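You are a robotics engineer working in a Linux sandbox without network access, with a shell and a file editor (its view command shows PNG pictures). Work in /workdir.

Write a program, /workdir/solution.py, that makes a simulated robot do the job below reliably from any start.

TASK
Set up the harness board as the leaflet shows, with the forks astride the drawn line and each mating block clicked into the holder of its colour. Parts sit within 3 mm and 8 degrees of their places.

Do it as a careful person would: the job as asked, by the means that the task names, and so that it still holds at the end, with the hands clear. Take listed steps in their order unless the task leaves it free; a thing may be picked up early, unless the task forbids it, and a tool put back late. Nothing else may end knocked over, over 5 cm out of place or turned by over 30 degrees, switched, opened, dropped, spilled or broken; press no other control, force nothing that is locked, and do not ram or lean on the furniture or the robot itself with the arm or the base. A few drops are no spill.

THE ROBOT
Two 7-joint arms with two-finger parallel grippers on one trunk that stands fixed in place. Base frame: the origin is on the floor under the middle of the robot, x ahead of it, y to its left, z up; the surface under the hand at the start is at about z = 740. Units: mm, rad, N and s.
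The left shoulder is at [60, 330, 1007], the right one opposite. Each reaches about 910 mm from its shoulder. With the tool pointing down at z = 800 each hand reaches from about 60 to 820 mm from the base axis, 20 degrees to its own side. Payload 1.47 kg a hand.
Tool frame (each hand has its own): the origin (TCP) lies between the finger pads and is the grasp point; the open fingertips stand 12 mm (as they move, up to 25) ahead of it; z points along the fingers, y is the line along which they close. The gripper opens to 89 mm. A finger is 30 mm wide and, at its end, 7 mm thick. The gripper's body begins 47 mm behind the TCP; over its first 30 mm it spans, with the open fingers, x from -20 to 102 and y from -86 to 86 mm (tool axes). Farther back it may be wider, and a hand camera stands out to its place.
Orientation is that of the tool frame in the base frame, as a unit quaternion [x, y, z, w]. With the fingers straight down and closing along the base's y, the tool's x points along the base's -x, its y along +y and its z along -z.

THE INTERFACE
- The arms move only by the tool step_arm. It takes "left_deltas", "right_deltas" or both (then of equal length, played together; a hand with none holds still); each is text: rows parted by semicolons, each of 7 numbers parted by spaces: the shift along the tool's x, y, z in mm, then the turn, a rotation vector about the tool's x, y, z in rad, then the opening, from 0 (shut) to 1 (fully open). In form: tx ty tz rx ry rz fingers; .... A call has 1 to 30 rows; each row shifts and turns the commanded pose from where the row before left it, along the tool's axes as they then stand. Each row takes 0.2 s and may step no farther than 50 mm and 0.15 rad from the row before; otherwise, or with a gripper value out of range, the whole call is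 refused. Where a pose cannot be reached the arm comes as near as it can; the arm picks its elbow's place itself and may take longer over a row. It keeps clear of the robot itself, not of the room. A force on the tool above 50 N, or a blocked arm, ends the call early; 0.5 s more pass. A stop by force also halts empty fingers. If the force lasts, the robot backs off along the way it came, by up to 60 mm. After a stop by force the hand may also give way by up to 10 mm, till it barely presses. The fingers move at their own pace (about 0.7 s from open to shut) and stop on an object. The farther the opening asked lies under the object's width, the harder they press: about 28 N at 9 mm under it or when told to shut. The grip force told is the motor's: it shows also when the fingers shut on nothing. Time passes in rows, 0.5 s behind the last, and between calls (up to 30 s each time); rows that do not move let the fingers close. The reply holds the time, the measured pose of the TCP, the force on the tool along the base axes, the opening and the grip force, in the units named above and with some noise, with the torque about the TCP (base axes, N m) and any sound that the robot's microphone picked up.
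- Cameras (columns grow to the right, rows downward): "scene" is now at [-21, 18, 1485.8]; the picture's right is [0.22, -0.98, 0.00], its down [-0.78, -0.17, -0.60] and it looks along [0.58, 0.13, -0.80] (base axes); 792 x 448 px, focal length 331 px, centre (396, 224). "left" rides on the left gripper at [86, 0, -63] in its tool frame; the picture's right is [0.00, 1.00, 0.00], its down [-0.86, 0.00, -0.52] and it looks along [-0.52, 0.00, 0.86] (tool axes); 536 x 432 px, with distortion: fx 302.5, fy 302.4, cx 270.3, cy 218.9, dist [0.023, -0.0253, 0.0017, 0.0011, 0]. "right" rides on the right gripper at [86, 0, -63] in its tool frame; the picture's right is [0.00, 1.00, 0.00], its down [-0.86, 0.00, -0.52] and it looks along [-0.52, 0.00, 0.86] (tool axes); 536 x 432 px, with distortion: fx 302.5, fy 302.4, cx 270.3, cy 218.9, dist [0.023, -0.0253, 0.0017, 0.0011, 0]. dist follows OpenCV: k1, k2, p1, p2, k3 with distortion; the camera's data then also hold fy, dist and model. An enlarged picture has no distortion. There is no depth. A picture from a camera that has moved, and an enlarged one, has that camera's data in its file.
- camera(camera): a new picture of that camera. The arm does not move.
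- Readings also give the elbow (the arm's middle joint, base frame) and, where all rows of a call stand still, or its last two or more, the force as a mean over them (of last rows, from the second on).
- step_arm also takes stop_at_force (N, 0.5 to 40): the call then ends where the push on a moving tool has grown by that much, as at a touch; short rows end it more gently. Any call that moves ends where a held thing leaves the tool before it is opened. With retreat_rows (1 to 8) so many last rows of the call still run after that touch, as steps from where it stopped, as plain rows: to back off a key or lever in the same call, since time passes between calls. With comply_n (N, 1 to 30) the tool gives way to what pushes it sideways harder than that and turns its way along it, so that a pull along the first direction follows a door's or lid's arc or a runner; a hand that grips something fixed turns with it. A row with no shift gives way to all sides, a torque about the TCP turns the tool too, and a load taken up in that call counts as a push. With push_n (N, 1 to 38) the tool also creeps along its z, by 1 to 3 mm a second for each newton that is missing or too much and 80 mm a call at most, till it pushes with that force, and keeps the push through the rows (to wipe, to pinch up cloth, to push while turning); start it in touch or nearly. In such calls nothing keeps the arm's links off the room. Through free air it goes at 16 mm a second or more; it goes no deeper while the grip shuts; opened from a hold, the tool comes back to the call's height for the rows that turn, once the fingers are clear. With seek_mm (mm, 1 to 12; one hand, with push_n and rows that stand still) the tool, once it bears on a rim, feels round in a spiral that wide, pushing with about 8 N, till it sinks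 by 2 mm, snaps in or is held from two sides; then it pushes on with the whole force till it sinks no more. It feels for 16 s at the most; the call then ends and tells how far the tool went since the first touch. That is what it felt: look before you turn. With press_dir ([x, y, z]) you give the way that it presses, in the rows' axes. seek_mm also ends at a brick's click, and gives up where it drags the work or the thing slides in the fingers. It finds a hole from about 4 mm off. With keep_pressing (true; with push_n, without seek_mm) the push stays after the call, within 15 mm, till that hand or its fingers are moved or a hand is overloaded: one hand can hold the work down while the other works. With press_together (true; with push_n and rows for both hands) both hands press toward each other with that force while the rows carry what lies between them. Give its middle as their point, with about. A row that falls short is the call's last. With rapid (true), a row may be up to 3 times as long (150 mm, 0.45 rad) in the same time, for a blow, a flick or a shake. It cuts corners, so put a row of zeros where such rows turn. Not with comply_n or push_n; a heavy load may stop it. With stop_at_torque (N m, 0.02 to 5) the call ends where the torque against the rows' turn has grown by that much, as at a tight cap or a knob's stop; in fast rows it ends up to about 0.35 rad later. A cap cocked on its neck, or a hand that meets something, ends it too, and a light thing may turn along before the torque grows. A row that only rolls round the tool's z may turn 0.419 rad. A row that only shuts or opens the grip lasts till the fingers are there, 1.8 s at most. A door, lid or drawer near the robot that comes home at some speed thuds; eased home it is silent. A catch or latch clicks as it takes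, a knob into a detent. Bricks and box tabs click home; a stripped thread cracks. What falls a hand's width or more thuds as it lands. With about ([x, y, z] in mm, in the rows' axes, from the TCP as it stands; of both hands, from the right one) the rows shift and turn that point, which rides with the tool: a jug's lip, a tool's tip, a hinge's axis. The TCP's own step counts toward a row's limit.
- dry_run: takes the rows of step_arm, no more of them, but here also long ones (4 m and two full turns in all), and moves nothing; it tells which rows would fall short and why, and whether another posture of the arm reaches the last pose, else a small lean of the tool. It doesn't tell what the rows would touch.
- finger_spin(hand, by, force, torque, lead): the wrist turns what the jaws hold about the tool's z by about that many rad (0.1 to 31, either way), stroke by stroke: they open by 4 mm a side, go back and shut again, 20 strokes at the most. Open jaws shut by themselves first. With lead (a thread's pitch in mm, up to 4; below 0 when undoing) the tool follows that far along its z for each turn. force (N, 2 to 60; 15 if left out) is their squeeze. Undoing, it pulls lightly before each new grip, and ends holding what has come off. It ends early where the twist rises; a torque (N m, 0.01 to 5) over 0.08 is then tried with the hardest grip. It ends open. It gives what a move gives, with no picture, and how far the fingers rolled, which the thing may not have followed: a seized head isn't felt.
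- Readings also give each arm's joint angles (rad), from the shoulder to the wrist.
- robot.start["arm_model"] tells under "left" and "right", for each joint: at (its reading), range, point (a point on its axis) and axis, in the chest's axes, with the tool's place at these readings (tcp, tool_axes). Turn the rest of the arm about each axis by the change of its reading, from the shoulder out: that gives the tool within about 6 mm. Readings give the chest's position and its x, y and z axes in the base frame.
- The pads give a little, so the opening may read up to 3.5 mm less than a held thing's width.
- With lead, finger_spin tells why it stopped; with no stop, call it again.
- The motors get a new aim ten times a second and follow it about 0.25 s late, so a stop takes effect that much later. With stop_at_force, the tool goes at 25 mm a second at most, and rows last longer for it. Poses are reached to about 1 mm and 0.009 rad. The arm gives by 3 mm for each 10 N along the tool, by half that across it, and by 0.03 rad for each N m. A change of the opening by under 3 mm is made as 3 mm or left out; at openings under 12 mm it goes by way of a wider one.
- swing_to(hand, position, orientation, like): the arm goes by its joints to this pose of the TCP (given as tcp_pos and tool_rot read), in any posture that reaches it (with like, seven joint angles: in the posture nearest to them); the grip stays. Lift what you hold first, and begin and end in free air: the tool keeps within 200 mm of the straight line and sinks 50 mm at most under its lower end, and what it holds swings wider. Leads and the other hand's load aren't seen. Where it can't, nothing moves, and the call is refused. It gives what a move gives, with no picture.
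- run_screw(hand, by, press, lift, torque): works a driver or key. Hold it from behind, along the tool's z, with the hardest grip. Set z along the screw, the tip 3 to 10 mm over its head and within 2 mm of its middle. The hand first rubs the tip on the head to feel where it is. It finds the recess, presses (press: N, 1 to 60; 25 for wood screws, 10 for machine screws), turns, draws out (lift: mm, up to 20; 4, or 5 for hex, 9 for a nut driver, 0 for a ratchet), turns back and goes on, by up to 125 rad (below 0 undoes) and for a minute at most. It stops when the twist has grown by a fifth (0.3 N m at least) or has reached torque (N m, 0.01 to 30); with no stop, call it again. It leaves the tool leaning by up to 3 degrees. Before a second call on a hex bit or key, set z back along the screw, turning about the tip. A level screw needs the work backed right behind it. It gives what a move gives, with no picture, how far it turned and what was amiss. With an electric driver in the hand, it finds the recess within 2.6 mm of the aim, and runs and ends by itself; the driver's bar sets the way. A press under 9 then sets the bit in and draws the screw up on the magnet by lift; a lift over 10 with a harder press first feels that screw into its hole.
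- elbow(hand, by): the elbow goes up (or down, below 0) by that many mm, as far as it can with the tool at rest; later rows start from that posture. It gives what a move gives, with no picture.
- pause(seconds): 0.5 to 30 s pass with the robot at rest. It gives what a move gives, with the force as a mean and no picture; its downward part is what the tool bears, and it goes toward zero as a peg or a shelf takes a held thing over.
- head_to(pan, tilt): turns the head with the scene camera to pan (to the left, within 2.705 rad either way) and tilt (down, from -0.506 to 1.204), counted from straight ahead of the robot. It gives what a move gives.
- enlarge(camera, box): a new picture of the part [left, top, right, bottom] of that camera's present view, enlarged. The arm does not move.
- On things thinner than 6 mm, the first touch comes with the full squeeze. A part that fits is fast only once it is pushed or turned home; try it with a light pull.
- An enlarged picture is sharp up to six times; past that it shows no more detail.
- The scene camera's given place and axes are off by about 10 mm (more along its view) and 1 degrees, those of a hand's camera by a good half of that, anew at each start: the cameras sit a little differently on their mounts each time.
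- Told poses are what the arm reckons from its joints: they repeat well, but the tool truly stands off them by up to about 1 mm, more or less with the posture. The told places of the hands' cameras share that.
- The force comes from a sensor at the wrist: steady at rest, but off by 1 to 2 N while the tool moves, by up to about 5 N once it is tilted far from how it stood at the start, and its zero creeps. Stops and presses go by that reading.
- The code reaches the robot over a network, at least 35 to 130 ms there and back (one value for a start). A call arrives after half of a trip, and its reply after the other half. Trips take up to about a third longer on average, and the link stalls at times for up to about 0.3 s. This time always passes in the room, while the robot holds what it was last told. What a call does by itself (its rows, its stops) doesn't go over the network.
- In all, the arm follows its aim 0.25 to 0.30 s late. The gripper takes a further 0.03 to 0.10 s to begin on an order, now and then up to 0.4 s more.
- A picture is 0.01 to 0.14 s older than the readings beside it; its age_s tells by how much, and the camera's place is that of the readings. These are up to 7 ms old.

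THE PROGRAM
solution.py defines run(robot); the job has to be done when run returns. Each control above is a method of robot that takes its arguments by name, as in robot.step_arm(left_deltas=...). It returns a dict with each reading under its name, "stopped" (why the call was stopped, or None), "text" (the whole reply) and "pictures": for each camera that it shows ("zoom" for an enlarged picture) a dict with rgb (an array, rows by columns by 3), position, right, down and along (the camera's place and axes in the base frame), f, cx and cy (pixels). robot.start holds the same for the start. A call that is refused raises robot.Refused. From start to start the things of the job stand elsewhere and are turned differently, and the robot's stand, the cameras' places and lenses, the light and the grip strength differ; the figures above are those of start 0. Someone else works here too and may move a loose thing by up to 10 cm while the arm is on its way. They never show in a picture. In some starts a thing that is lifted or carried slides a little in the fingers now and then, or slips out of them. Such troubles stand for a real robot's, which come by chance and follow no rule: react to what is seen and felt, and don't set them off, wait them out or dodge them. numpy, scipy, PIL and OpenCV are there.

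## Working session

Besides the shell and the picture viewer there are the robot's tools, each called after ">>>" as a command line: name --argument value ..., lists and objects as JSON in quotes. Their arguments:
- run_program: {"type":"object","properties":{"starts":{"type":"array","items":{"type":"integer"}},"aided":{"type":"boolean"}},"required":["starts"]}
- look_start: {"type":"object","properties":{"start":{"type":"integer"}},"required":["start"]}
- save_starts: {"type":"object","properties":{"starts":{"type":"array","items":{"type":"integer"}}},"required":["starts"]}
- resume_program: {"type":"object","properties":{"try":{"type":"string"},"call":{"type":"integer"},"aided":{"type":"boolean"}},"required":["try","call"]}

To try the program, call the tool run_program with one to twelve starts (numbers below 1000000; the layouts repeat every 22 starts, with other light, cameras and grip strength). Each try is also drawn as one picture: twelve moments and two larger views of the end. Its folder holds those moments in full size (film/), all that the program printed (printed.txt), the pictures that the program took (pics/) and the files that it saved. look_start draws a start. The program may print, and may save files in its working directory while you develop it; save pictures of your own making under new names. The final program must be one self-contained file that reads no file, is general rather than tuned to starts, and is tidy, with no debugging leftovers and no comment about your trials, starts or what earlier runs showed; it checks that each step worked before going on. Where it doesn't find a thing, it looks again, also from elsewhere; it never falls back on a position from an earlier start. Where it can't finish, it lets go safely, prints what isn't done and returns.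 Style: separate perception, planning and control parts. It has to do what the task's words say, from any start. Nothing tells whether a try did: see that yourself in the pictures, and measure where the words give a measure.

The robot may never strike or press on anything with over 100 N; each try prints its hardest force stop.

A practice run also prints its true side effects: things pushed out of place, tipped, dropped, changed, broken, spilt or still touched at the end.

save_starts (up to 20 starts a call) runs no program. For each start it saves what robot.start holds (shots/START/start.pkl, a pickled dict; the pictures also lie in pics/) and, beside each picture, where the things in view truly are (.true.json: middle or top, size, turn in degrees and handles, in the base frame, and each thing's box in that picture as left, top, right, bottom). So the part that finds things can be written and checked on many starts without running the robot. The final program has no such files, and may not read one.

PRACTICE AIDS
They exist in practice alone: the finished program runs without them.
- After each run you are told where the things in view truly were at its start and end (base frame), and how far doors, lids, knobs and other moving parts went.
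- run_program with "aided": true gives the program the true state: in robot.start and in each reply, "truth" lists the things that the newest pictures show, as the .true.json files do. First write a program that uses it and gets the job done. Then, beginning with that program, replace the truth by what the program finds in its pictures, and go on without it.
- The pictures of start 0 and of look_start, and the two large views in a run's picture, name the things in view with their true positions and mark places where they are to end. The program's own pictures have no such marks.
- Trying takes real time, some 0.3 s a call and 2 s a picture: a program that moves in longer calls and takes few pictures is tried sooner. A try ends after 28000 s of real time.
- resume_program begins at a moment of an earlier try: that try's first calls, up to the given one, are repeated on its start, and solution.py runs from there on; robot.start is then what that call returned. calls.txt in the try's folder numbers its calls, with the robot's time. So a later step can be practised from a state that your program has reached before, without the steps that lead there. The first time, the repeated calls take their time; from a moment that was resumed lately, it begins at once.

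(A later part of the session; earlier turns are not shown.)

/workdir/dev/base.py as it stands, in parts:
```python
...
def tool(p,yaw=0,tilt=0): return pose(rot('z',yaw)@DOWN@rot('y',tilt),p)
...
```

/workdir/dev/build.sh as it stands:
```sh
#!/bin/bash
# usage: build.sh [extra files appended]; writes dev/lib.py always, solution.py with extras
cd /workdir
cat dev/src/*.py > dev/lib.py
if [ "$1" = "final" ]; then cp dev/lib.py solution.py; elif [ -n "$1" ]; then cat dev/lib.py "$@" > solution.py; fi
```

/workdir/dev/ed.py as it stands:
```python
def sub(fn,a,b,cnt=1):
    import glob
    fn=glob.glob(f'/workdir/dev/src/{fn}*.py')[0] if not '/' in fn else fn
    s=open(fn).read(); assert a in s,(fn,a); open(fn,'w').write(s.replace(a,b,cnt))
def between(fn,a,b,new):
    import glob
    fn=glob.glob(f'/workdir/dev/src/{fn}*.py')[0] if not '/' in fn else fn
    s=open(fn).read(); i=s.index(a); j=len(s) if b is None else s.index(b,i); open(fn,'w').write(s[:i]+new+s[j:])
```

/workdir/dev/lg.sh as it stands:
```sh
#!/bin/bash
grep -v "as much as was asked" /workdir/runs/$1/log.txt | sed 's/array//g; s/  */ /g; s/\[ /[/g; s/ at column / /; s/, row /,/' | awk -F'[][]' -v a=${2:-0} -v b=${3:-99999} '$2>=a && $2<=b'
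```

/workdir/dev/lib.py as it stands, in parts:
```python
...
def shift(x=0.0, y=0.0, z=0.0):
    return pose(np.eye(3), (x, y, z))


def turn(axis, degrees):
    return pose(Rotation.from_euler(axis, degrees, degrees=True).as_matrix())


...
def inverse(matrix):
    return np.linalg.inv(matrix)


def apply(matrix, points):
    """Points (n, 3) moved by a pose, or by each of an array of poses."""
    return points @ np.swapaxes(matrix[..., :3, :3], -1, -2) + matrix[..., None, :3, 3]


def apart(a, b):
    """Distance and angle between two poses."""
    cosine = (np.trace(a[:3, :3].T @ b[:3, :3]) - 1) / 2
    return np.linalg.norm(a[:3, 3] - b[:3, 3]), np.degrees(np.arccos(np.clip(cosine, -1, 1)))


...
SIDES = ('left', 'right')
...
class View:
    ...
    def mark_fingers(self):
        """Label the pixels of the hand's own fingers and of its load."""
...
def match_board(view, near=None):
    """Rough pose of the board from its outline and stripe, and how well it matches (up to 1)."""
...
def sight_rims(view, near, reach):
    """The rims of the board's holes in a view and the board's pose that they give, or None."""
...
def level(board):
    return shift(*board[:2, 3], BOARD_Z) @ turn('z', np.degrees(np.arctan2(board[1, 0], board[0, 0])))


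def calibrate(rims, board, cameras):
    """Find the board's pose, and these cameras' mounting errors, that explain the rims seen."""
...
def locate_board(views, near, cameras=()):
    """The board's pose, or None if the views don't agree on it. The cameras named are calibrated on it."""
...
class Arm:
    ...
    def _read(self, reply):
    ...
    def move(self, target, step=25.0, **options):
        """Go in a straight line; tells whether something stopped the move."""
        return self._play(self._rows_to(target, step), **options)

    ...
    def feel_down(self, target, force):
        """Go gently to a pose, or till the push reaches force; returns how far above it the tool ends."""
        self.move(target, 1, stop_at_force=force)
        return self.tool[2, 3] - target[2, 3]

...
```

```bash
cd /workdir/dev && cat src/24_parts.py src/26_map.py
```

```text
# ======================================================================
# Perception: the parts
# ======================================================================

@dataclass(eq=False)
class Part:
    kind: Kind
    colour: int
    pose: np.ndarray
    seat: Seat = None   # where it is home, once it is

    @property
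    def middle(self):
        return apply(self.pose, self.kind.shape.middle[None])[0]

    @property
    def corners(self):
        return apply(self.pose, self.kind.shape.corners)

    def holds(self, points, margin):
        """Which of the points lie in the box around the part."""
        local, corners = apply(inverse(self.pose), points), self.kind.shape.corners
        return ((local > corners.min(0) - margin) & (local < corners.max(0) + margin)).all(1)


def table_top(views):
    """The cells of the map that lie on the table."""
    green = np.any([view.on_plane(view.labels, MAP, TABLE_Z) == TABLE for view in views], axis=0)
    _, regions, stats, _ = cv2.connectedComponentsWithStats(cv2.erode(green.astype(np.uint8), np.ones((15, 15))))
    wide = (regions > 0) & (stats[:, cv2.CC_STAT_AREA] > 1000)[regions]
    outline = fill_hulls(MAP.size, [np.argwhere(wide)[:, ::-1]] if wide.any() else [])
    return cv2.dilate(outline, np.ones((11, 11))) > 0


def colour_clouds(views, colours):
    """For each colour, the points over the table that nearly all views show in it."""
    clouds, on_table = {colour: [] for colour in colours}, table_top(views)
    for z in np.arange(TABLE_Z + 4, BOARD_Z + 62, 6):
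        flat = np.array([view.on_plane(view.labels, MAP, z) for view in views])
        against = ((flat == TABLE) | (flat == WOOD) | (flat == PALE)).sum(0, dtype=np.uint8)
        for colour in colours:
            hits = (flat == colour).sum(0, dtype=np.uint8)
            places = MAP.place(*np.nonzero((hits >= 2) & (hits > 2 * against) & on_table))
            clouds[colour].append(np.c_[places, np.full(len(places), z)])
    return {colour: np.vstack(cloud) for colour, cloud in clouds.items()}


def lumps(cloud, limit):
    """The middles of the densest lumps in a cloud of points."""
    for _ in range(limit):
        counts = np.zeros(MAP.size, np.float32)
        np.add.at(counts, MAP.index(cloud), 1)
        density = cv2.GaussianBlur(counts, (0, 0), 3)
        peak = np.unravel_index(density.argmax(), MAP.size)
        if density[peak] < 0.25:
            return
        regions = cv2.connectedComponents((density > 0.25 * density[peak]).astype(np.uint8))[1]
        distance = np.linalg.norm(cloud[:, :2] - MAP.place(*peak), axis=1)
        lump = (regions[MAP.index(cloud)] == regions[peak]) & (distance < 36)
        yield cloud[lump].mean(0)
        cloud = cloud[~lump & (distance > 16)]


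def clearest_views(views, spot, count=6):
    """The nearest views that have a spot in sight."""
    around = spot + box(12, 12, 12)
    showing = [view for view in views if np.isin(view.labels_at(view.project(around)[0]), (UNSEEN, HAND)).sum() < 3]
    return sorted(showing, key=lambda view: np.linalg.norm(view.eye - spot) / view.f)[:count]


def slide_silhouettes(shape, colour, views, poses, spot, cell=1.5, reach=10):
    """Slide each pose, by up to reach cells, to where its silhouettes cover most of the colour.

    Returns the poses and their gains: the mean area of the colour less that of the background.
    """
    half = 37
    window = Grid(spot[:2] - half * cell, spot[:2] + (half + 0.5) * cell, cell)
    margin = Grid(window.origin - reach * cell, spot[:2] + (half + reach + 0.5) * cell, cell)
    pieces = [apply(poses, piece) for piece in shape.pieces]
    spectrum = 0
    for view in views:
        eye = view.eye
        shadows = [window.pixels(eye + (p - eye) * (spot[2] - eye[2]) / (p[..., 2:] - eye[2])) for p in pieces]
        masks = np.array([fill_hulls(window.size, each) for each in zip(*shadows)], np.float32)
        seen = view.on_plane(view.evidence(colour), margin, spot[2]) * unit(eye - spot)[2]
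        spectrum = spectrum + fft.rfft2(seen) * fft.rfft2(masks, margin.size).conj()
    gains = fft.irfft2(spectrum, margin.size)[:, :2 * reach + 1, :2 * reach + 1].reshape(len(poses), -1)
    slid = poses.copy()
    slid[:, :2, 3] += (np.c_[np.divmod(gains.argmax(1), 2 * reach + 1)] - reach) * cell
    return slid, gains.max(1) * cell ** 2 / len(views)


def resting_poses(kind, spot, by_wood):
    """The ways a part can rest with its middle near a spot: on the table, or also on or against wood."""
    ways = [(rest, TABLE_Z) for rest in kind.rests]
    if by_wood:
        ways += [(rest, BOARD_Z) for rest in kind.rests] + [(UPRIGHT, BOARD_Z - kind.depth)]
        ways += [(turn('x', tilt), TABLE_Z) for tilt in (30, 65, 115)]
    poses = []
    for rest, floor in ways:
        turns = 360 if abs(rest[2, 2]) < 0.99 else 1 if kind.round else 180
        poses += [resting(kind, rest, yaw, *spot[:2], floor) for yaw in range(0, turns, 15)]
    poses = np.array(poses)
    above = spot[2] - apply(poses, kind.shape.middle[None])[:, 0, 2]
    return poses[(above > -16) & (above < 28)]


def cover(part, view):
    """Evidence for a part inside its silhouette and around it, and the area of a pixel in mm."""
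    scale = view.f / np.linalg.norm(view.eye - part.middle)
    pixels = [view.project(piece, part.pose)[0] for piece in part.kind.shape.pieces]
    limits = view.labels.shape[::-1]
    left, top = np.clip(np.vstack(pixels).min(0) - 7 * scale, 0, limits).astype(int)
    right, bottom = np.clip(np.vstack(pixels).max(0) + 7 * scale, 0, limits).astype(int)
    weights = view.evidence(part.colour, np.s_[top:bottom, left:right])
    if not weights.size:
        return np.zeros(0), np.zeros(0), 0.0
    inside = fill_hulls(weights.shape, [piece - (left, top) for piece in pixels])
    distance = cv2.distanceTransform(1 - inside, cv2.DIST_L2, 3) / scale
    core = cv2.erode(inside, np.ones((3, 3))) > 0
    return weights[core], weights[(distance > 2) & (distance < 6)], scale ** -2


def likeness(part, views):
    """How well a part's silhouettes match its colour, up to 1: filled with it, not ringed by it."""
    inside, around, areas = zip(*(cover(part, view) for view in views))
    filled = np.dot(areas, [w.sum() for w in inside])
    whole = np.dot(areas, [0.4 * len(w) + 0.6 * np.abs(w).sum() for w in inside])
    spilled = np.dot(areas, [(w == 1).sum() for w in around])
    return filled / max(whole, 1e-6) - 1.5 * spilled / max(np.dot(areas, [len(w) for w in around]), 1e-6)


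def distinct(poses, gains, count):
    """The best few poses that aren't just neighbours of each other."""
    chosen = []
    for index in np.argsort(-gains):
        if len(chosen) == count or gains[index] < 0.85 * gains.max():
            break
        if all(poses[index][:3, 2] @ other[:3, 2] < 0.85 or abs(poses[index][2, 3] - other[2, 3]) > 4
               for other in chosen):
            chosen.append(poses[index])
    return chosen


def identify(kind, colour, views, spot, by_wood):
    """The likeliest part of a kind at a spot and its score, up to 1; or None."""
    poses = resting_poses(kind, spot, by_wood)
    if not len(poses):
        return None
    poses, gains = slide_silhouettes(kind.shape, colour, views, poses, spot)
    if gains.max() < 60 or likeness(Part(kind, colour, poses[gains.argmax()]), views) < 0.35:
        return None
    doubts = [(4, 4, 0.1, 0.1, 0.1, 10)] + [(4, 4, 5, 10, 10, 10)] * by_wood
    scored = []
    for start in distinct(poses, gains, 3):
        for freedom, doubt in enumerate(doubts):
            fit = fit_shape(kind.shape, colour, views, start, doubt, reach=4, noise=0.4)
            part, start = Part(kind, colour, fit.pose), fit.pose
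            scored.append(((likeness(part, views) + fit.support) / 2 - 0.03 * freedom, part))
    return max(scored, key=lambda entry: entry[0])


def wood_tops(views):
    """The cells of the map where the board or a rack has its top."""
    flat = np.array([view.on_plane(view.labels, MAP, BOARD_Z) for view in views])
    wood, table = (flat == WOOD).sum(0), (flat == TABLE).sum(0)
    tops = cv2.morphologyEx(((wood >= 2) & (wood > 4 * table)).astype(np.uint8), cv2.MORPH_CLOSE, np.ones((7, 7)))
    return cv2.morphologyEx(tops, cv2.MORPH_OPEN, np.ones((13, 13))) > 0


def find_parts(views, board, wanted, known=()):
    """Find the wanted parts, a list of (kind, colour), besides those that are known."""
    by_wood = cv2.dilate(wood_tops(views).astype(np.uint8), np.ones((25, 25))) > 0
    candidates = []
    for colour, cloud in colour_clouds(views, {colour for _, colour in wanted}).items():
        keep = (np.abs(apply(inverse(board), cloud)[:, :2]) > np.add(BOARD_HALF, 3)).any(1)
        keep |= cloud[:, 2] > BOARD_Z + 3
        for part in known:
            keep &= ~part.holds(cloud, 5)
        for spot in lumps(cloud[keep], 40):
            clearest = clearest_views(views, spot)
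            candidates += [identify(kind, colour, clearest, spot, bool(by_wood[MAP.index(spot)]))
                           for kind in KINDS if (kind, colour) in wanted and len(clearest) >= 2]
    parts, left = [], list(wanted)
    candidates = list(filter(None, candidates))
    for score, part in sorted(candidates, key=lambda entry: -entry[0]):
        twin = any(other.colour == part.colour and other.holds(part.middle[None], 2)[0] for other in [*parts, *known])
        if score > 0.58 and not twin and (part.kind, part.colour) in left:
            left.remove((part.kind, part.colour))
            parts.append(part)
    return parts


# ======================================================================
# Perception: what else stands on the bench
# ======================================================================

CEILING = 1100.0
WOOD_TOP = BOARD_Z
TALLEST_PART = 810.0
LEAFLET_LEAN = 25.0


def grown(mask, size):
    """The cells of the map within size mm of those in the mask."""
    return cv2.distanceTransform((~mask).astype(np.uint8), cv2.DIST_L2, 5) * MAP.cell <= size


def footprint(corners):
    return fill_hulls(MAP.size, [MAP.pixels(corners)]) > 0


def open_table(view):
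    """The pixels that see through to the table; specks of its colour in a print don't count."""
    table = cv2.morphologyEx((view.labels == TABLE).astype(np.uint8), cv2.MORPH_OPEN, np.ones((2, 2)))
    _, regions, stats, _ = cv2.connectedComponentsWithStats(table)
    return ((stats[:, cv2.CC_STAT_AREA] > 120)[regions] & (regions > 0)).astype(np.uint8)


def open_wood(view):
    """The pixels of the board and the racks: wood with table around it, unlike that in a print."""
    wood = np.isin(view.labels, (WOOD, RED)).astype(np.uint8)
    count, regions = cv2.connectedComponents(cv2.morphologyEx(wood, cv2.MORPH_CLOSE, np.ones((5, 5))))
    ring = (cv2.dilate(regions.astype(np.float32), np.ones((7, 7))).astype(int) * (regions == 0)).ravel()
    on_table = np.bincount(ring, open_table(view).ravel(), count) > 0.3 * np.bincount(ring, minlength=count)
    return (on_table[regions] & (regions > 0)).astype(np.uint8)


def carve(views, sights):
    """An upper bound on heights: space that a view sees through, at the pixels of its sight, is empty."""
    heights = np.full(MAP.size, CEILING, np.float32)
    for z in np.r_[np.arange(TABLE_Z, 810, 5), np.arange(815, CEILING, 20)]:
        empty = np.any([view.on_plane(sight, MAP, z) for view, sight in zip(views, sights)], axis=0)
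        heights[empty & (heights > z)] = z
    heights = cv2.medianBlur(heights, 3)
    on_table = table_top(views)
    far_edge = MAP.size[0] - on_table[::-1].argmax(0)
    heights[~on_table & (np.arange(MAP.size[0])[:, None] < far_edge - 10)] = TABLE_Z + 10
    return heights


def rough_heights(views):
    """Heights to stay above before the small things on the bench are known."""
    return np.maximum(carve(views, [open_table(view) | open_wood(view) for view in views]), TALLEST_PART)


def agreement(views, points):
    """The share of pairs of views that give a point the same colour class."""
    labels = np.array([view.labels_at(view.project(points)[0]) for view in views])
    counts = np.array([(labels == label).sum(0) for label in range(OTHER, HAND)])
    seen = counts.sum(0)
    return (counts * (counts - 1)).sum() / max((seen * (seen - 1)).sum(), 1)


def leaflets(views, heights):
    """For each leaflet that stands facing the robot, the cells under it and its height over them."""
    rows, columns = np.indices(MAP.size)
    inland = ~grown(~table_top(views), 40)
    count, regions = cv2.connectedComponents(((heights > TABLE_Z) & inland).astype(np.uint8))
    for card in (regions == region for region in range(1, count)):
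        if (heights[card] == CEILING).sum() < 2000:
            continue
        across = np.flatnonzero(card.any(0))
        front = card.argmax(0)[across]
        on_foot = np.abs(front - np.median(front)) < 15
        for limit in (6, 3):
            skew, offset = np.polyfit(across[on_foot], front[on_foot], 1)
            on_foot = np.abs(front - skew * across - offset) < limit
            if on_foot.sum() < 30:
                break
        else:
            behind = rows - skew * columns - offset
            sideways = columns + skew * behind
            under = (behind > 0) & (sideways > across[on_foot][0] - 2) & (sideways < across[on_foot][-1] + 2)
            face = TABLE_Z + behind * MAP.cell / np.tan(np.radians(LEAFLET_LEAN))
            low = np.nonzero(under & (face < 900))
            if agreement(views, np.c_[MAP.place(*low), face[low]][::5]) > 0.7:
                yield under, np.minimum(face * 1.05 - 0.05 * TABLE_Z + 6, CEILING)


def map_heights(views, board, parts, rough):
    """How high things other than the board and the parts stand, and where the racks are.

    The rough map from the head's camera fills in what the hands' cameras leave open.
    """
    heights = carve(views, [open_table(view) for view in views])
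    for part in parts:
        heights[grown(footprint(part.corners), 6)] = TABLE_Z
    heights = cv2.morphologyEx(heights, cv2.MORPH_OPEN, np.ones((3, 3)))
    by_board = grown(footprint(apply(board, BOARD.corners)), 10)
    racks = wood_tops(views) & ~by_board & ~grown(heights > 900, 10)
    heights = np.where(grown(racks, 6), np.minimum(heights, WOOD_TOP), heights)
    heights[by_board] = TABLE_Z
    heights[racks] = WOOD_TOP
    cards = list(leaflets(views, heights))
    heights = np.minimum(heights, cv2.dilate(rough, np.ones((31, 31))))
    for under, face in cards:
        heights[under] = face[under]
    return heights, racks
```

```bash
cd /workdir/dev && cat t21.py; cat ev.py; ls /workdir/runs | tail -12; ls /workdir/runs/017_start6
```

```text
from ev import *
R=Run(sys.argv[1]);a,b=int(sys.argv[2]),int(sys.argv[3]);board=R.events('bench')[0][2];cor=R.events('bench')[0][6]
V=[]
mounts={}
for s in SIDES:
    r=R.L[0][2];c=Camera(s);p=dict(r['pictures'][s]);p['rgb']=cv2.imdecode(np.frombuffer(p['rgb'],np.uint8),1);View(c,p,pose(Rotation.from_quat(r[f'{s}_tool_rot']).as_matrix(),r[f'{s}_tcp_pos']),88.7);c.correction=cor[s];mounts[s]=c
sc=Camera('scene')
for i in range(a,b+1):
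    if R.L[i][0]!='camera': continue
    s=R.L[i][1]['camera']
    if s=='scene': near,share=match_board(View(sc,R.pic(i)));print('scene',vec(inverse(board)@near),share);continue
    r=R.readings(i);v=View(mounts[s],R.pic(i),pose(Rotation.from_quat(r[f'{s}_tool_rot']).as_matrix(),r[f'{s}_tcp_pos']),r[f'{s}_width']);V.append(v)
    rough,share=match_board(v,near);g=sight_rims(v,rough,9) if share>0.45 else None;g2=sight_rims(v,board,7)
    print(i,s,'%.2f'%share,vec(inverse(board)@rough)[[0,1,5]],g and vec(inverse(board)@g[1]),'|',g2 and (vec(inverse(board)@g2[1]),np.abs(g2[0].misses(board)).mean().round(1)))
print(locate_board(V,near))
from dbg import *
class Run:
    def __init__(s,d):
        if not d.startswith('/'): d='/workdir/runs/'+d
        s.L=pickle.load(open(d+'/rec.pkl','rb'));s.E=pickle.load(open(d+'/ev.pkl','rb'))
    def pic(s,i):
        p=dict(list(s.L[i][2]['pictures'].values())[0]);p['rgb']=cv2.imdecode(np.frombuffer(p['rgb'],np.uint8),1);return p
    def view(s,vw,load=()):
        i,name,mount,cor,tc,tool,width=vw
        return View(Camera(name,mount,cor,tc),s.pic(i),tool,width,load)
    def events(s,tag): return [e for e in s.E if e[0]==tag]
    def at(s,i,tag=None): return [e for e in s.E if e[0]!='bench' and e[1][0]==i and tag in(None,e[0])]
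    def truth(s,i): return s.L[i][2].get('truth',[])
    def readings(s,i):
        while not isinstance(s.L[i][2],dict) or 'left_tool_rot' not in s.L[i][2]: i-=1
        return s.L[i][2]
    def wide(s,i):
        name=s.L[i][1]['camera'];vw=[e[1] for e in s.E if e[0]!='bench' and e[1][1]==name]
        r=s.readings(i);v=min(vw,key=lambda v:abs(v[0]-i))
        return s.view((i,*v[1:5],pose(Rotation.from_quat(r[f'{name}_tool_rot']).as_matrix(),r[f'{name}_tcp_pos']),r[f'{name}_width']))
def mk(pp): return Part(KINDS[pp[0]],pp[1],pp[2])
def seatof(name): return [s for st in leaflet_steps() for s in st if s.name==name][0]
def show(R,i,plain=False):
    ev=R.at(i)
    if not ev: im=bgr(R.wide(i))
    else:
        v=R.view(ev[0][1]);im=bgr(v)
        for e in [] if plain else ev:
            if e[0] in('rest','held'):
                p=mk(e[2]);draw(v,p.kind.shape,p.pose if e[3] is None else e[3],im=im,col=(0,0,255) if e[3] is None else (255,255,255))
            elif e[0]=='seat' and e[5] is not None:
                s=seatof(e[2])
                if s.kind is BLOCK: draw(v,HOLDER.shape,e[5]@shift(z=-19),im=im,col=(255,0,255))
                else: draw(v,BOARD,e[5]@inverse(s.pose),im=im,col=(255,0,255))
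    cv2.putText(im,str(i),(4,20),0,0.7,(0,255,255),2);return im
if __name__=='__main__':
    ims=[]
    for a in sys.argv[3:]:
        if '_' in a: R=Run(a)
        else: ims.append(show(R,int(a.rstrip('p')),a.endswith('p')))
    mont(ims,'/workdir/dev/a.png',int(sys.argv[1]),float(sys.argv[2]))
015_start37
015_start38
015_start40
015_start41
015_start42
015_start43
016_start0
016_start4
017_start0
017_start4
017_start5
017_start6
calls.txt
ev.pkl
film
film.png
log.txt
pics
printed.txt
rec.pkl
solution.py
```

```bash
cd /workdir/dev && cat t13.py; cat t18.py; ./lg.sh 017_start0 | head -90
```

```text
from t10 import *
def simulate(n):
    cor,board=pickle.load(open(f'/workdir/dev/cal/{n}.pkl','rb'));h,racks=pickle.load(open(f'/workdir/dev/cal/h{n}.pkl','rb'))
    b=Bench(board,loadparts(n),h,racks,[]);out=[];t=time.time();hops=0
    for step in leaflet_steps():
        for it in range(16):
            seats=[s for s in step if not any(p.seat is s for p in b.parts) and any(p.kind is s.kind and p.colour==s.colour for p in b.loose_parts())]
            if not seats: break
            r=plan_next(b,seats)
            if r is None: out.append('FAIL'+str([(p.kind.name,p.middle.round().tolist()) for p in b.loose_parts() if p.kind is step[0].kind]));break
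            part,seat,m=r;hops+=1
            t0,t1=tilt_of(part.pose@m.grasp.tool),tilt_of(m.goal@m.grasp.tool)
            if not m.final or m.cost>5 or abs(t1)>15: out.append(f"{part.kind.name[0]}{m.side[0].upper()}{t0:.0f}{'>' if m.final else '~' if seat else '!'}{t1:.0f}({m.cost:.0f})")
            part.pose=m.goal
            if m.final: part.seat=seat
    return f'{n} {time.time()-t:.0f}s {hops}: '+' '.join(out)
if __name__=='__main__':
    from multiprocessing import Pool
    ns=[int(a) for a in sys.argv[1:]] or range(22,44)
    with Pool(2) as P:
        for r in P.imap(simulate,ns): print(r,flush=True)
from ev import *
def tru(R,i,p):
    c=[t for t in R.truth(i) if p.kind.name in t['name'] and 'rack' not in t['name']]
    return min(c,key=lambda t:np.linalg.norm(t['centre']-p.middle)) if c else None
def one(d):
    R=Run(d);out=[];prev=None
    for e in R.E:
        if e[0] not in('rest','held'): continue
        v=R.view(e[1]);p=mk(e[2]);t0=time.time()
        if e[0]=='held' and prev is not None and prev[0]=='held' and prev[1] is not None: p.pose=v.tool@prev[1]
        T=(sight_resting if e[0]=='rest' else sight_held)(p,v);f=sight.fit;prev=(e[0],None if T is None else inverse(v.tool)@T)
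        q=Part(p.kind,p.colour,f.pose if T is None else T);t=tru(R,e[1][0],q)
        tl=np.degrees(np.arccos(np.clip(q.pose[2,2],-1,1)))
        out.append((d,e[1][0],e[0],p.kind.name,round(tilt_of(v.tool)),round(v.width),q.middle-t['centre'],tl-t['tilt'],f.support,f.closeness(0.3),time.time()-t0,q.pose))
    return out
if __name__=='__main__':
    from multiprocessing import Pool
    with Pool(2) as P: O=sum(P.map(one,sys.argv[1:]),[])
    pickle.dump(O,open('/workdir/dev/t18.pkl','wb'))
    for k in ('post','fork','holder','block'):
        for tag in('rest','held'):
            o=[x for x in O if x[2]==tag and x[3]==k]
            if not o: continue
            E=np.array([x[6] for x in o]);print(k,tag,len(o),'mean',E.mean(0),'sd',E.std(0),'tilt %.1f'%np.abs([x[7] for x in o]).mean(),'sup %.2f min %.2f'%(np.mean([x[8] for x in o]),min(x[8] for x in o)),'t %.1f'%np.mean([x[10] for x in o]))
            for x in o:
                if np.abs(x[6]-np.median(E,0)).max()>2 or abs(x[7])>2.2 or x[8]<0.55: print('    ',x[0],x[1],'tilt',x[4],'w',x[5],x[6],'%.1f %.2f %.2f'%x[7:10])
[61] SURVEY [523.4 70.5 760. 0. 0. 169.1] 15 parts, 15 loose
[61] PLAN post [507.5 265.8 770.8] post 0,0 left w 20 tilt -0>0 final cost 0.9
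[66] rest post (([507.8, 265.9, 770.2]), ([0.3, 0.2, -0.6, 0.1, -0. , -0. ]))
[71] grip 19.7
[73] held post (([506.9, 265.8, 862.4]), ([0.2, 0.2, -0.3, 0.7, -0.9, -11. ]))
[78] held post (([626.8, -30.4, 797.5]), ([0.2, 0. , 0.1, -0. , 0.2, -2.7]))
[78] seat post 0,0 [0.8 -0.4 -0.5 0. -0. -0. ]
[80] feel 5 left 2.5 xy [1. -0.1] F [0.5 0.2 3.8]
[82] PLAN post [440.4 280.9 770.8] post 2,0 left w 20 tilt 0>-0 final cost 1.0
[87] rest post (([440.8, 282.1, 770.8]), ([0.4, 1.2, 0.1, 0. , 0.1, 0. ]))
[92] grip 19.7
[94] held post (([440.6, 281.8, 862.8]), ([0. , -0.5, -0.4, -0.2, 0.4, 3.6]))
[98] held post (([546.6, -15.7, 796.2]), ([0.1, -0.5, -0.9, 0.7, -0.3, -1.2]))
[98] seat post 2,0 [-0.3 0.2 0.2 0. 0. -0. ]
[100] feel 5 left 1.3 xy [-0.7 0.1] F [-0.4 0.1 2.4]
[102] PLAN post [745.7 233.8 770.8] post 2,2 left w 20 tilt -13>-13 final cost 1.2
[107] rest post (([745.8, 234.2, 770.5]), ([0. , 0.3, -0.2, -0.1, 0.3, 0. ]))
[112] grip 19.7
[114] held post (([746.4, 234.7, 861. ]), ([1.4, -0.2, -1.3, -0.6, -0.8, 6.5]))
[119] held post (([562.5, 62.6, 797.3]), ([-0.4, -0.1, -0.1, -0.1, 1.1, -2.9]))
[119] seat post 2,2 [-0.1 -0.4 -0.5 0. -0. 0. ]
[121] feel 5 left 2.7 xy [0.3 -0.1] F [0.9 -2.3 -2.2]
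[123] PLAN post [889.4 387.2 770.7] post 4,2 left w 20 tilt -26>-26 final cost 4.0
[129] rest post (([889.6, 388.4, 770.5]), ([-0. , 1.1, -0.3, -0.1, 0.4, 0. ]))
[134] grip 19.7
[136] held post (([890.5, 389. , 861.9]), ([0.7, -1. , -1. , -1.9, 0.9, -44.7]))
[142] held post (([484.6, 77.7, 797. ]), ([0.3, 0.3, 0. , 0.6, -0.8, 0.4]))
[142] seat post 4,2 [0.2 -0.6 -0.6 -0.1 -0. -0.1]
[144] feel 5 left 2.8 xy [0.6 0.9] F [0.7 -0.1 0.7]
[146] PLAN fork [460.5 427.5 771. ] fork 1,2 left w 26 tilt -0>-0 final cost 0.9
[150] rest fork (([460.6, 428.8, 769.3]), ([0.4, -1.3, -1.6, -0.2, -0.1, -0.1]))
[155] grip 25.8
[157] held fork (([460.7, 430.6, 861.4]), ([0.5, -1. , -1.6, 1.9, -0.6, -0.1]))
[162] held fork (([601.9, 54.6, 799.2]), ([-0.1, 0.7, 1.2, -1.4, 0.5, 0.1]))
[162] seat fork 1,2 [0.2 0.3 0.2 0. 0.1 -0.1]
[164] feel 5 left 14.7 xy [0.8 -0.6] F [0.2 -0.3 0.6]
[166] held fork (([601. , 55.8, 798.4]), ([-0. , 0.1, 0.3, -0.4, 0.1, 0. ]))
[166] seat fork 1,2 [0.1 0.2 0. 0.1 0.1 -0.1]
[168] feel 5 left 15.2 xy [0.5 -0.5] F [0.1 0. 0.4]
[170] held fork (([601.5, 55.9, 797.6]), ([-0. , 0.3, -0.1, 1. , -0. , 0. ]))
[170] seat fork 1,2 [0.2 0.3 0.3 0. 0.1 -0. ]
[172] feel 5 left 0.9 xy [-1.1 -0. ] F [-0.5 0.3 0.4]
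[174] PLAN fork [330.9 280.3 771. ] fork 2,1 right w 26 tilt -0>-0 final cost 1.0
[183] rest fork (([331.8, 279.8, 769.6]), ([0.8, -0.5, -1.4, 0.2, 0.1, -3.4]))
[188] grip 25.8
[190] held fork (([331.5, 279.4, 862. ]), ([0.5, -0.1, -0.5, 0.4, -1.4, 1.1]))
[195] held fork (([554.7, 24.3, 797.4]), ([-0. , 0. , -0.2, 0.3, -0. , 0.5]))
[195] seat fork 2,1 [-0.2 0.3 -0.5 -0. 0.2 -0.1]
[197] feel 5 left 1.6 xy [0.2 1.1] F [1.7 2.1 2.8]
[199] PLAN fork [636.2 432.1 771. ] fork 3,2 left w 26 tilt -0>0 final cost 1.0
[207] rest fork (([635.4, 433.1, 769.5]), ([-0.8, 0.9, -1.5, -0. , 0. , 2.2]))
[212] grip 25.8
[214] held fork (([634.1, 432.6, 863.1]), ([-0.5, -0.3, 0.3, -0.6, 0.4, 0.2]))
[218] held fork (([523. , 70.9, 794.4]), ([0.2, 4.4, -2.6, 5.7, -0.2, -0.1]))
[218] seat fork 3,2 [-0. -0.1 -0.4 -0.2 0. -0. ]
[220] feel 5 left 16.1 xy [-0.4 0.3] F [0.2 0.2 0.6]
[222] held fork (([523.5, 70. , 797.2]), ([0. , -3.8, -0.5, -5.5, -0. , -0. ]))
[222] seat fork 3,2 [0.1 -0.3 -0.7 -0.2 0.2 -0.2]
[224] feel 5 left 2.1 xy [-0.4 0.3] F [-0.3 0.1 0.1]
[226] PLAN fork [713.8 412.5 771. ] fork 4,3 left w 26 tilt 0>0 final cost 1.1
[230] rest fork (([713. , 412.4, 769.7]), ([-0.4, 0.6, -1.3, -0.3, -0.1, -0.6]))
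[235] grip 25.8
[237] held fork (([712.4, 411.8, 861.5]), ([-0.5, 0.5, -0.2, 0.5, 0.4, 0.1]))
[241] held fork (([492.2, 117.3, 797.6]), ([0.1, 0.1, -0.7, -0.7, -0. , -0.1]))
[241] seat fork 4,3 [-0.2 -0.8 0.1 -0. 0. 0.1]
[243] feel 5 left 1.2 xy [-0.3 -0.9] F [0.3 -1.5 0.8]
[245] PLAN fork [771. 408.7 771. ] fork 5,1 left w 12 tilt 13>13 final cost 0.8
[250] rest fork (([770.9, 408.9, 770.2]), ([-0.8, 0.3, -0.8, 0.1, 1.4, -1.5]))
[255] grip 11.9
[257] held fork (([771.1, 408.1, 861.7]), ([0.7, 0.3, -0.4, 0.2, -1.2, 0. ]))
[263] held fork (([437.2, 47.8, 795.4]), ([-0.8, -0.1, -2.1, 0. , -1.5, 0.1]))
[263] seat fork 5,1 [0.1 -0.8 0. 0. -0.1 -0.1]
[265] feel 5 left 0.5 xy [0.9 1.2] F [0.2 1.1 0.3]
[267] PLAN holder [846.3 -182.4 755. ] red holder 0,2.5 right w 26 tilt 26>26 [390. -195. 740.] cost 4.9
[275] rest holder (([847. , -183.2, 755.5]), ([0.4, -0.9, 0.6, 0.2, -0.3, -0.7]))
[280] grip 25.8
[282] held holder (([846.1, -182.6, 844.7]), ([0.3, 0.1, -1.5, 0.2, -0.2, 0.2]))
[287] held holder (([391.7, -194.8, 767.4]), ([0.2, -0.1, 0.1, -0.1, -0.6, 0. ]))
[289] feel 3 left 4.6 xy [-0.1 -0.1] F [0.4 -0.7 -0.3]
[291] PLAN holder [390. -195. 755.] red holder 0,2.5 left w 56 tilt -0>-0 final cost 0.9
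[299] rest holder (([389.2, -195. , 754.8]), ([0.7, 0.3, -0.1, -0.3, -0. , -0.3]))
[304] grip 56.1
[306] held holder (([389.5, -195. , 847. ]), ([0.5, 0.3, -0.4, 0.7, -0.3, -0. ]))
[310] held holder (([645.7, 67.3, 779.4]), ([-0. , 1.5, -2.6, 1.6, 0.4, -0.1]))
[310] seat red holder 0,2.5 [0.2 0.5 -0.1 -0. -0. -0. ]
[312] feel 5 left 2.6 xy [-0.3 -0.6] F [0.3 -0.1 0.7]
[314] PLAN holder [458.4 -100.8 755. ] green holder 4.5,4 left w 56 tilt 0>-0 final cost 1.0
[318] rest holder (([457.3, -100.1, 754.4]), ([1.2, 0. , -0.6, -0.3, 0. , -0.1]))
[323] grip 56.1
[325] held holder (([456.8, -99.2, 846.9]), ([0.2, -1.3, -0.4, -0.6, 0.3, 0.2]))
```

```bash
cd /workdir/dev && python - <<'E'
from ed import *
between('22','def locate_board',None,'''def locate_board(views, near, cameras=()):
    """The board's pose, or None if the views don't agree on it. The cameras named are calibrated on it."""
    matches = sorted(((view, *match_board(view, near)) for view in views), key=lambda match: -match[2])
    sightings = list(filter(None, (sight_rims(view, rough, 9) for view, rough, share in matches if share > 0.45)))
    if not sightings:
        return None
    board = calibrate([rims for rims, _ in sightings], level(sightings[0][1]), cameras)
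    sightings = filter(None, (sight_rims(view, board, 7) for view in views))
    agreed = [rims for rims, where in sightings if apart(where, board)[0] < 12]
    while len(agreed) >= 2 and all(sum(rims.view.camera is camera for rims in agreed) >= 3 for camera in cameras):
        board = calibrate(agreed, board, cameras)
        misses = [np.abs(rims.misses(board)).mean() for rims in agreed]
        if max(misses) < 2:
            for view in views:
                view.mark_fingers()
            return board
        del agreed[np.argmax(misses)]
    return None
''')
E
./build.sh; export OMP_NUM_THREADS=1 OPENBLAS_NUM_THREADS=1; python t21.py 017_start6 178 236 | tail -22; sed -n '78,82p;195,199p;310,314p' /workdir/runs/017_start0/calls.txt | cut -c1-150
```

```text
191 left 0.86 [-1.36  2.02  0.27] [ 0.17  0.2  -0.68  0.11  0.28  0.07] | (array([ 0.17,  0.2 , -0.67,  0.14,  0.28,  0.07]), np.float64(0.3))
195 left 0.76 [-1.36  2.02  0.27] [ 0.19  0.26 -0.46  0.09  0.06 -0.  ] | (array([ 0.19,  0.27, -0.49,  0.07,  0.05, -0.  ]), np.float64(0.2))
197 left 0.86 [1.64 2.03 0.27] [ 0.87  0.96 -0.45  0.17  0.07 -0.01] | (array([ 0.85,  0.95, -0.42,  0.17,  0.08, -0.  ]), np.float64(0.7))
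200 left 0.71 [1.64 2.03 0.27] [-0.12 -0.06 -0.29  0.09  0.2   0.03] | (array([-0.12, -0.06, -0.3 ,  0.09,  0.19,  0.03]), np.float64(0.2))
202 left 0.83 [1.64 2.03 0.27] [ 0.68  0.92  0.46  0.18  0.18 -0.07] | (array([ 0.68,  0.92,  0.45,  0.19,  0.17, -0.07]), np.float64(0.8))
204 left 0.27 [ -1.25 -21.98   0.27] None | None
207 left 0.25 [-1.36  2.02  0.27] None | None
209 left 0.83 [-4.36  2.01  0.27] [ 0.02  0.21 -2.    0.15  0.23 -0.02] | (array([-0.01,  0.2 , -1.96,  0.2 ,  0.21, -0.01]), np.float64(0.8))
213 right 0.50 [25.65 -0.85  0.27] None | (array([-1.6 ,  0.96, -2.78, -0.26,  0.22,  0.3 ]), np.float64(1.5))
215 right 0.26 [19.64  2.12  0.27] None | None
217 right 0.76 [13.65 -0.91  0.27] [-0.78 -0.49  0.53 -0.28  0.11  0.11] | (array([-0.84, -0.49,  0.48, -0.28,  0.12,  0.11]), np.float64(0.7))
220 right 0.84 [-1.35 -0.98  0.27] [-0.41 -0.33  0.02  0.06  0.07  0.09] | (array([-0.4 , -0.34,  0.04,  0.09,  0.07,  0.1 ]), np.float64(0.4))
222 right 0.82 [-1.35 -0.98  0.27] [ 0.2  -0.73 -0.03 -0.15  0.03  0.13] | (array([ 0.18, -0.72, -0.03, -0.12,  0.03,  0.12]), np.float64(0.4))
225 right 0.85 [-1.35 -0.98  0.27] [-0.58 -0.4   0.18  0.02 -0.16  0.1 ] | (array([-0.58, -0.4 ,  0.18,  0.04, -0.16,  0.1 ]), np.float64(0.4))
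227 right 0.88 [-1.35 -0.98  0.27] [ 0.02 -0.82  0.2   0.01 -0.21  0.04] | (array([ 0.02, -0.82,  0.19,  0.02, -0.19,  0.04]), np.float64(0.5))
229 right 0.08 [  1.75 -21.97   0.27] None | None
232 right 0.01 [ 25.94 -60.85   0.27] None | None
234 right 0.40 [10.64  2.08  0.27] None | (array([-0.97,  1.2 ,  0.1 ,  0.05,  0.02,  0.03]), np.float64(1.1))
[[ -0.     1.     0.   686.97]
 [ -1.    -0.     0.    89.79]
 [  0.     0.     1.   760.  ]
 [  0.     0.     0.     1.  ]]
78 125.5 s enlarge
79 126.3 s step_arm
80 131.2 s step_arm
81 132.6 s step_arm
82 133.8 s step_arm
195 303.9 s enlarge
196 304.7 s step_arm
197 309.6 s step_arm
198 310.6 s step_arm
199 311.9 s step_arm
310 484.0 s enlarge
311 484.8 s step_arm
312 490.0 s step_arm
313 490.9 s step_arm
314 492.5 s step_arm
```

```bash
cd /workdir && cat > dev/seek.py <<'E'

def run(robot):
    np.set_printoptions(precision=1, suppress=True)
    r = robot.start
    side = min(SIDES, key=lambda s: r[f'{s}_width'])
    arm = Arm.__new__(Arm); arm.robot, arm.side, arm.hold = robot, side, None
    arm._read(r); arm.opening = round(arm.width) - 12
    home = arm.tool.copy()
    def held():
        t = robot.camera(camera=side)['truth']
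        p = min((x for x in t if 'rack' not in x['name'] and 'board' not in x['name']), key=lambda x: np.linalg.norm(np.array(x['centre']) - arm.tool[:3, 3]))
        b = [x for x in t if 'board' in x['name']]
        return p['name'], apply(inverse(arm.tool), np.array([p['centre']], float))[0], p['tilt'], b and np.array(b[0]['centre'])
    print(held())
    for dx, dy, yaw in ((2.5, 0, 0), (0, 2.5, 0), (-2.5, -2, 0), (0, 0, 7)):
        t = home @ shift(dx, dy, 0) @ turn('z', yaw)
        arm.move(t, 5)
        left = arm.feel_down(shift(z=-21) @ t, 3)
        a = robot.step_arm(**{f'{side}_deltas': f'0 0 0 0 0 0 {arm.opening / 89:.4f}'}, push_n=8, seek_mm=5)
        arm._read(a)
        print(dx, dy, yaw, 'left %.1f' % left, (inverse(home) @ arm.tool)[:3, 3], a['stopped'], [l[:260] for l in a['text'].split('\n') if l and not l.startswith(('left', 'right', 'chest', 'head', 'truth', 'picture'))])
        arm.move(shift(z=home[2, 3] - arm.tool[2, 3]) @ arm.tool, 3)
        print('   ', held())
E
cat dev/lib.py dev/seek.py > solution.py
```

```text
(no output)
```

>>> resume_program --try "017_start0" --call 79 --aided true

```text
start 0: the program ran to its end; ended at 199 s after 21 calls; force stops 0; side effects: corner post is still touched; picture: runs/018_start0/film.png
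truly, at the start (base frame, mm): harness board middle [524.0, 71.0, 750.0], turned 169.0 degrees; wire fork middle [714.0, 413.0, 771.0], turned 70.0 degrees; wire fork middle [461.0, 428.0, 771.0], turned 162.0 degrees; wire fork middle [636.0, 433.0, 771.0], turned 2.0 degrees; wire fork middle [332.0, 281.0, 771.0], turned 0.0 degrees; wire fork middle [771.0, 409.0, 771.0], turned 12.0 degrees; corner post middle [441.0, 281.0, 770.0], turned -82.0 degrees; corner post middle [890.0, 388.0, 770.0], turned 47.0 degrees; corner post middle [746.0, 234.0, 770.0], turned -166.0 degrees; corner post middle [508.0, 266.0, 770.0], turned -112.0 degrees; green holder middle [458.0, -100.0, 755.0], turned 141.0 degrees; red holder middle [846.0, -183.0, 755.0], turned -164.0 degrees; blue holder middle [782.0, -173.0, 755.0], turned 98.0 degrees; green mating block middle [626.0, -302.0, 749.0], turned -32.0 degrees; red mating block middle [557.0, -250.0, 749.0], turned 56.0 degrees; blue mating block middle [738.0, -289.0, 749.0], turned -126.0 degrees
truly, at the end (base frame, mm): harness board middle [524.0, 71.0, 750.0], turned 169.0 degrees; wire fork middle [332.0, 281.0, 771.0], turned 0.0 degrees; wire fork middle [771.0, 409.0, 771.0], turned 12.0 degrees; corner post middle [441.0, 281.0, 770.0], turned -82.0 degrees; corner post middle [746.0, 234.0, 770.0], turned -166.0 degrees; corner post middle [613.0, -27.0, 808.0], turned 74.0 degrees; green holder middle [458.0, -100.0, 755.0], turned 141.0 degrees; red holder middle [846.0, -183.0, 755.0], turned -164.0 degrees; blue holder middle [782.0, -173.0, 755.0], turned 98.0 degrees; green mating block middle [626.0, -302.0, 749.0], turned -32.0 degrees; red mating block middle [557.0, -250.0, 749.0], turned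 56.0 degrees; blue mating block middle [738.0, -289.0, 749.0], turned -126.0 degrees; holder rack middle [637.0, -136.0, 750.0], turned -90.0 degrees; leaflet middle [917.0, 94.0, 873.0], turned -90.0 degrees; fork rack middle [637.0, 326.0, 750.0], turned -90.0 degrees; folded teal t-shirt middle [412.0, -790.0, 771.0], turned -179.0 degrees
('corner post', array([ 0.1, -0.2, 39.2]), 0, array([524.,  71., 750.]))
2.5 0 0 left 16.2 [-3.8  1.   7.9] None ['clock: 146.6', 'the left tool went since the first touch: [5.2, 2.1, -3.0]']
    ('corner post', array([ 1.8,  3.5, 36.1]), 10, array([524.,  71., 750.]))
0 2.5 0 left 13.5 [-6.  -1.2 12.8] None ['clock: 168.5', 'the left tool went since the first touch: [4.9, -2.8, -5.0]']
    ('corner post', array([10.3,  3.8, 32.8]), 26, array([524.,  71., 750.]))
-2.5 -2 0 left 8.4 [ 0.3 -1.4 20.7] stopped in row 1 (left hand): it sank and bears again, or is held from two sides; the commanded pose is now the measured one ['clock: 183.6', 'the left tool went since the first touch: [-3.8, 1.2, -7.5]', 'stopped in row 1 (left hand): it sank and bears again, or is held from two sides; the commanded pose is now the measured one']
    ('corner post', array([16.8,  2.9, 28.4]), 41, array([524.,  71., 750.]))
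0 0 7 left -0.1 [-5.7 -2.2 27.5] stopped in row 1 (left hand): it sank and bears again, or is held from two sides; the commanded pose is now the measured one ['clock: 196.3', 'the left tool went since the first touch: [4.7, -2.1, -5.8]', 'stopped in row 1 (left hand): it sank and bears again, or is held from two sides; the commanded pose is now the measured one']
    ('corner post', array([18.7,  3.2, 26.5]), 51, array([524.,  71., 750.]))
```

>>> resume_program --try "017_start0" --call 196 --aided true

```text
start 0: the program ran to its end; ended at 382 s after 21 calls; force stops 0; side effects: wire fork is still touched; picture: runs/019_start0/film.png
truly, at the start (base frame, mm): harness board middle [524.0, 71.0, 750.0], turned 169.0 degrees; wire fork middle [714.0, 413.0, 771.0], turned 70.0 degrees; wire fork middle [461.0, 428.0, 771.0], turned 162.0 degrees; wire fork middle [636.0, 433.0, 771.0], turned 2.0 degrees; wire fork middle [332.0, 281.0, 771.0], turned 0.0 degrees; wire fork middle [771.0, 409.0, 771.0], turned 12.0 degrees; corner post middle [441.0, 281.0, 770.0], turned -82.0 degrees; corner post middle [890.0, 388.0, 770.0], turned 47.0 degrees; corner post middle [746.0, 234.0, 770.0], turned -166.0 degrees; corner post middle [508.0, 266.0, 770.0], turned -112.0 degrees; green holder middle [458.0, -100.0, 755.0], turned 141.0 degrees; red holder middle [846.0, -183.0, 755.0], turned -164.0 degrees; blue holder middle [782.0, -173.0, 755.0], turned 98.0 degrees; green mating block middle [626.0, -302.0, 749.0], turned -32.0 degrees; red mating block middle [557.0, -250.0, 749.0], turned 56.0 degrees; blue mating block middle [738.0, -289.0, 749.0], turned -126.0 degrees
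truly, at the end (base frame, mm): harness board middle [523.0, 58.0, 750.0], turned 167.0 degrees; wire fork middle [714.0, 413.0, 771.0], turned 70.0 degrees; wire fork middle [600.0, 41.0, 777.0], turned -103.0 degrees; wire fork middle [636.0, 433.0, 771.0], turned 2.0 degrees; wire fork middle [558.0, 25.0, 792.0], turned 161.0 degrees; wire fork middle [771.0, 409.0, 771.0], turned 12.0 degrees; corner post middle [544.0, -28.0, 776.0], turned 167.0 degrees; corner post middle [483.0, 67.0, 776.0], turned 78.0 degrees; corner post middle [562.0, 49.0, 776.0], turned 80.0 degrees; corner post middle [623.0, -46.0, 776.0], turned 77.0 degrees; green holder middle [458.0, -100.0, 755.0], turned 141.0 degrees; red holder middle [846.0, -183.0, 755.0], turned -164.0 degrees; blue holder middle [782.0, -173.0, 755.0], turned 98.0 degrees; green mating block middle [626.0, -302.0, 749.0], turned -32.0 degrees; red mating block middle [557.0, -250.0, 749.0], turned 56.0 degrees; blue mating block middle [738.0, -289.0, 749.0], turned -126.0 degrees
('wire fork', array([-0.4,  0.2, 31.2]), 2, array([524.,  71., 750.]))
2.5 0 0 left 15.2 [-1.3  1.6 19.5] stopped in row 1 (right hand): it sank and bears again, or is held from two sides; the commanded pose is now the measured one ['clock: 312.9', 'the right tool went since the first touch: [-0.3, 3.1, -13.6]', 'stopped in row 1 (right hand): it sank and bears again, or is held from two sides; the commanded pose is now the measured one']
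    ('wire fork', array([ 0.1,  0.8, 31.6]), 3, array([524.,  71., 750.]))
0 2.5 0 left 13.6 [ 5.4  0.2 20.1] None ['clock: 336.6', 'the right tool went since the first touch: [-0.4, -6.4, -0.5]']
    ('wire fork', array([ 0.5,  0.2, 30.9]), 1, array([523.,  58., 750.]))
-2.5 -2 0 left 14.6 [-8.3 -4.5  6.5] None ['clock: 359.5', 'the right tool went since the first touch: [2.3, 4.9, 0.0]']
    ('wire fork', array([ 0.8,  0.5, 31. ]), 2, array([523.,  58., 750.]))
0 0 7 left 14.6 [-6.4 -2.2  6.5] None ['clock: 381.1', 'the right tool went since the first touch: [1.9, 4.9, 0.0]']
    ('wire fork', array([ 0.8,  0.6, 30.6]), 2, array([523.,  58., 750.]))
```

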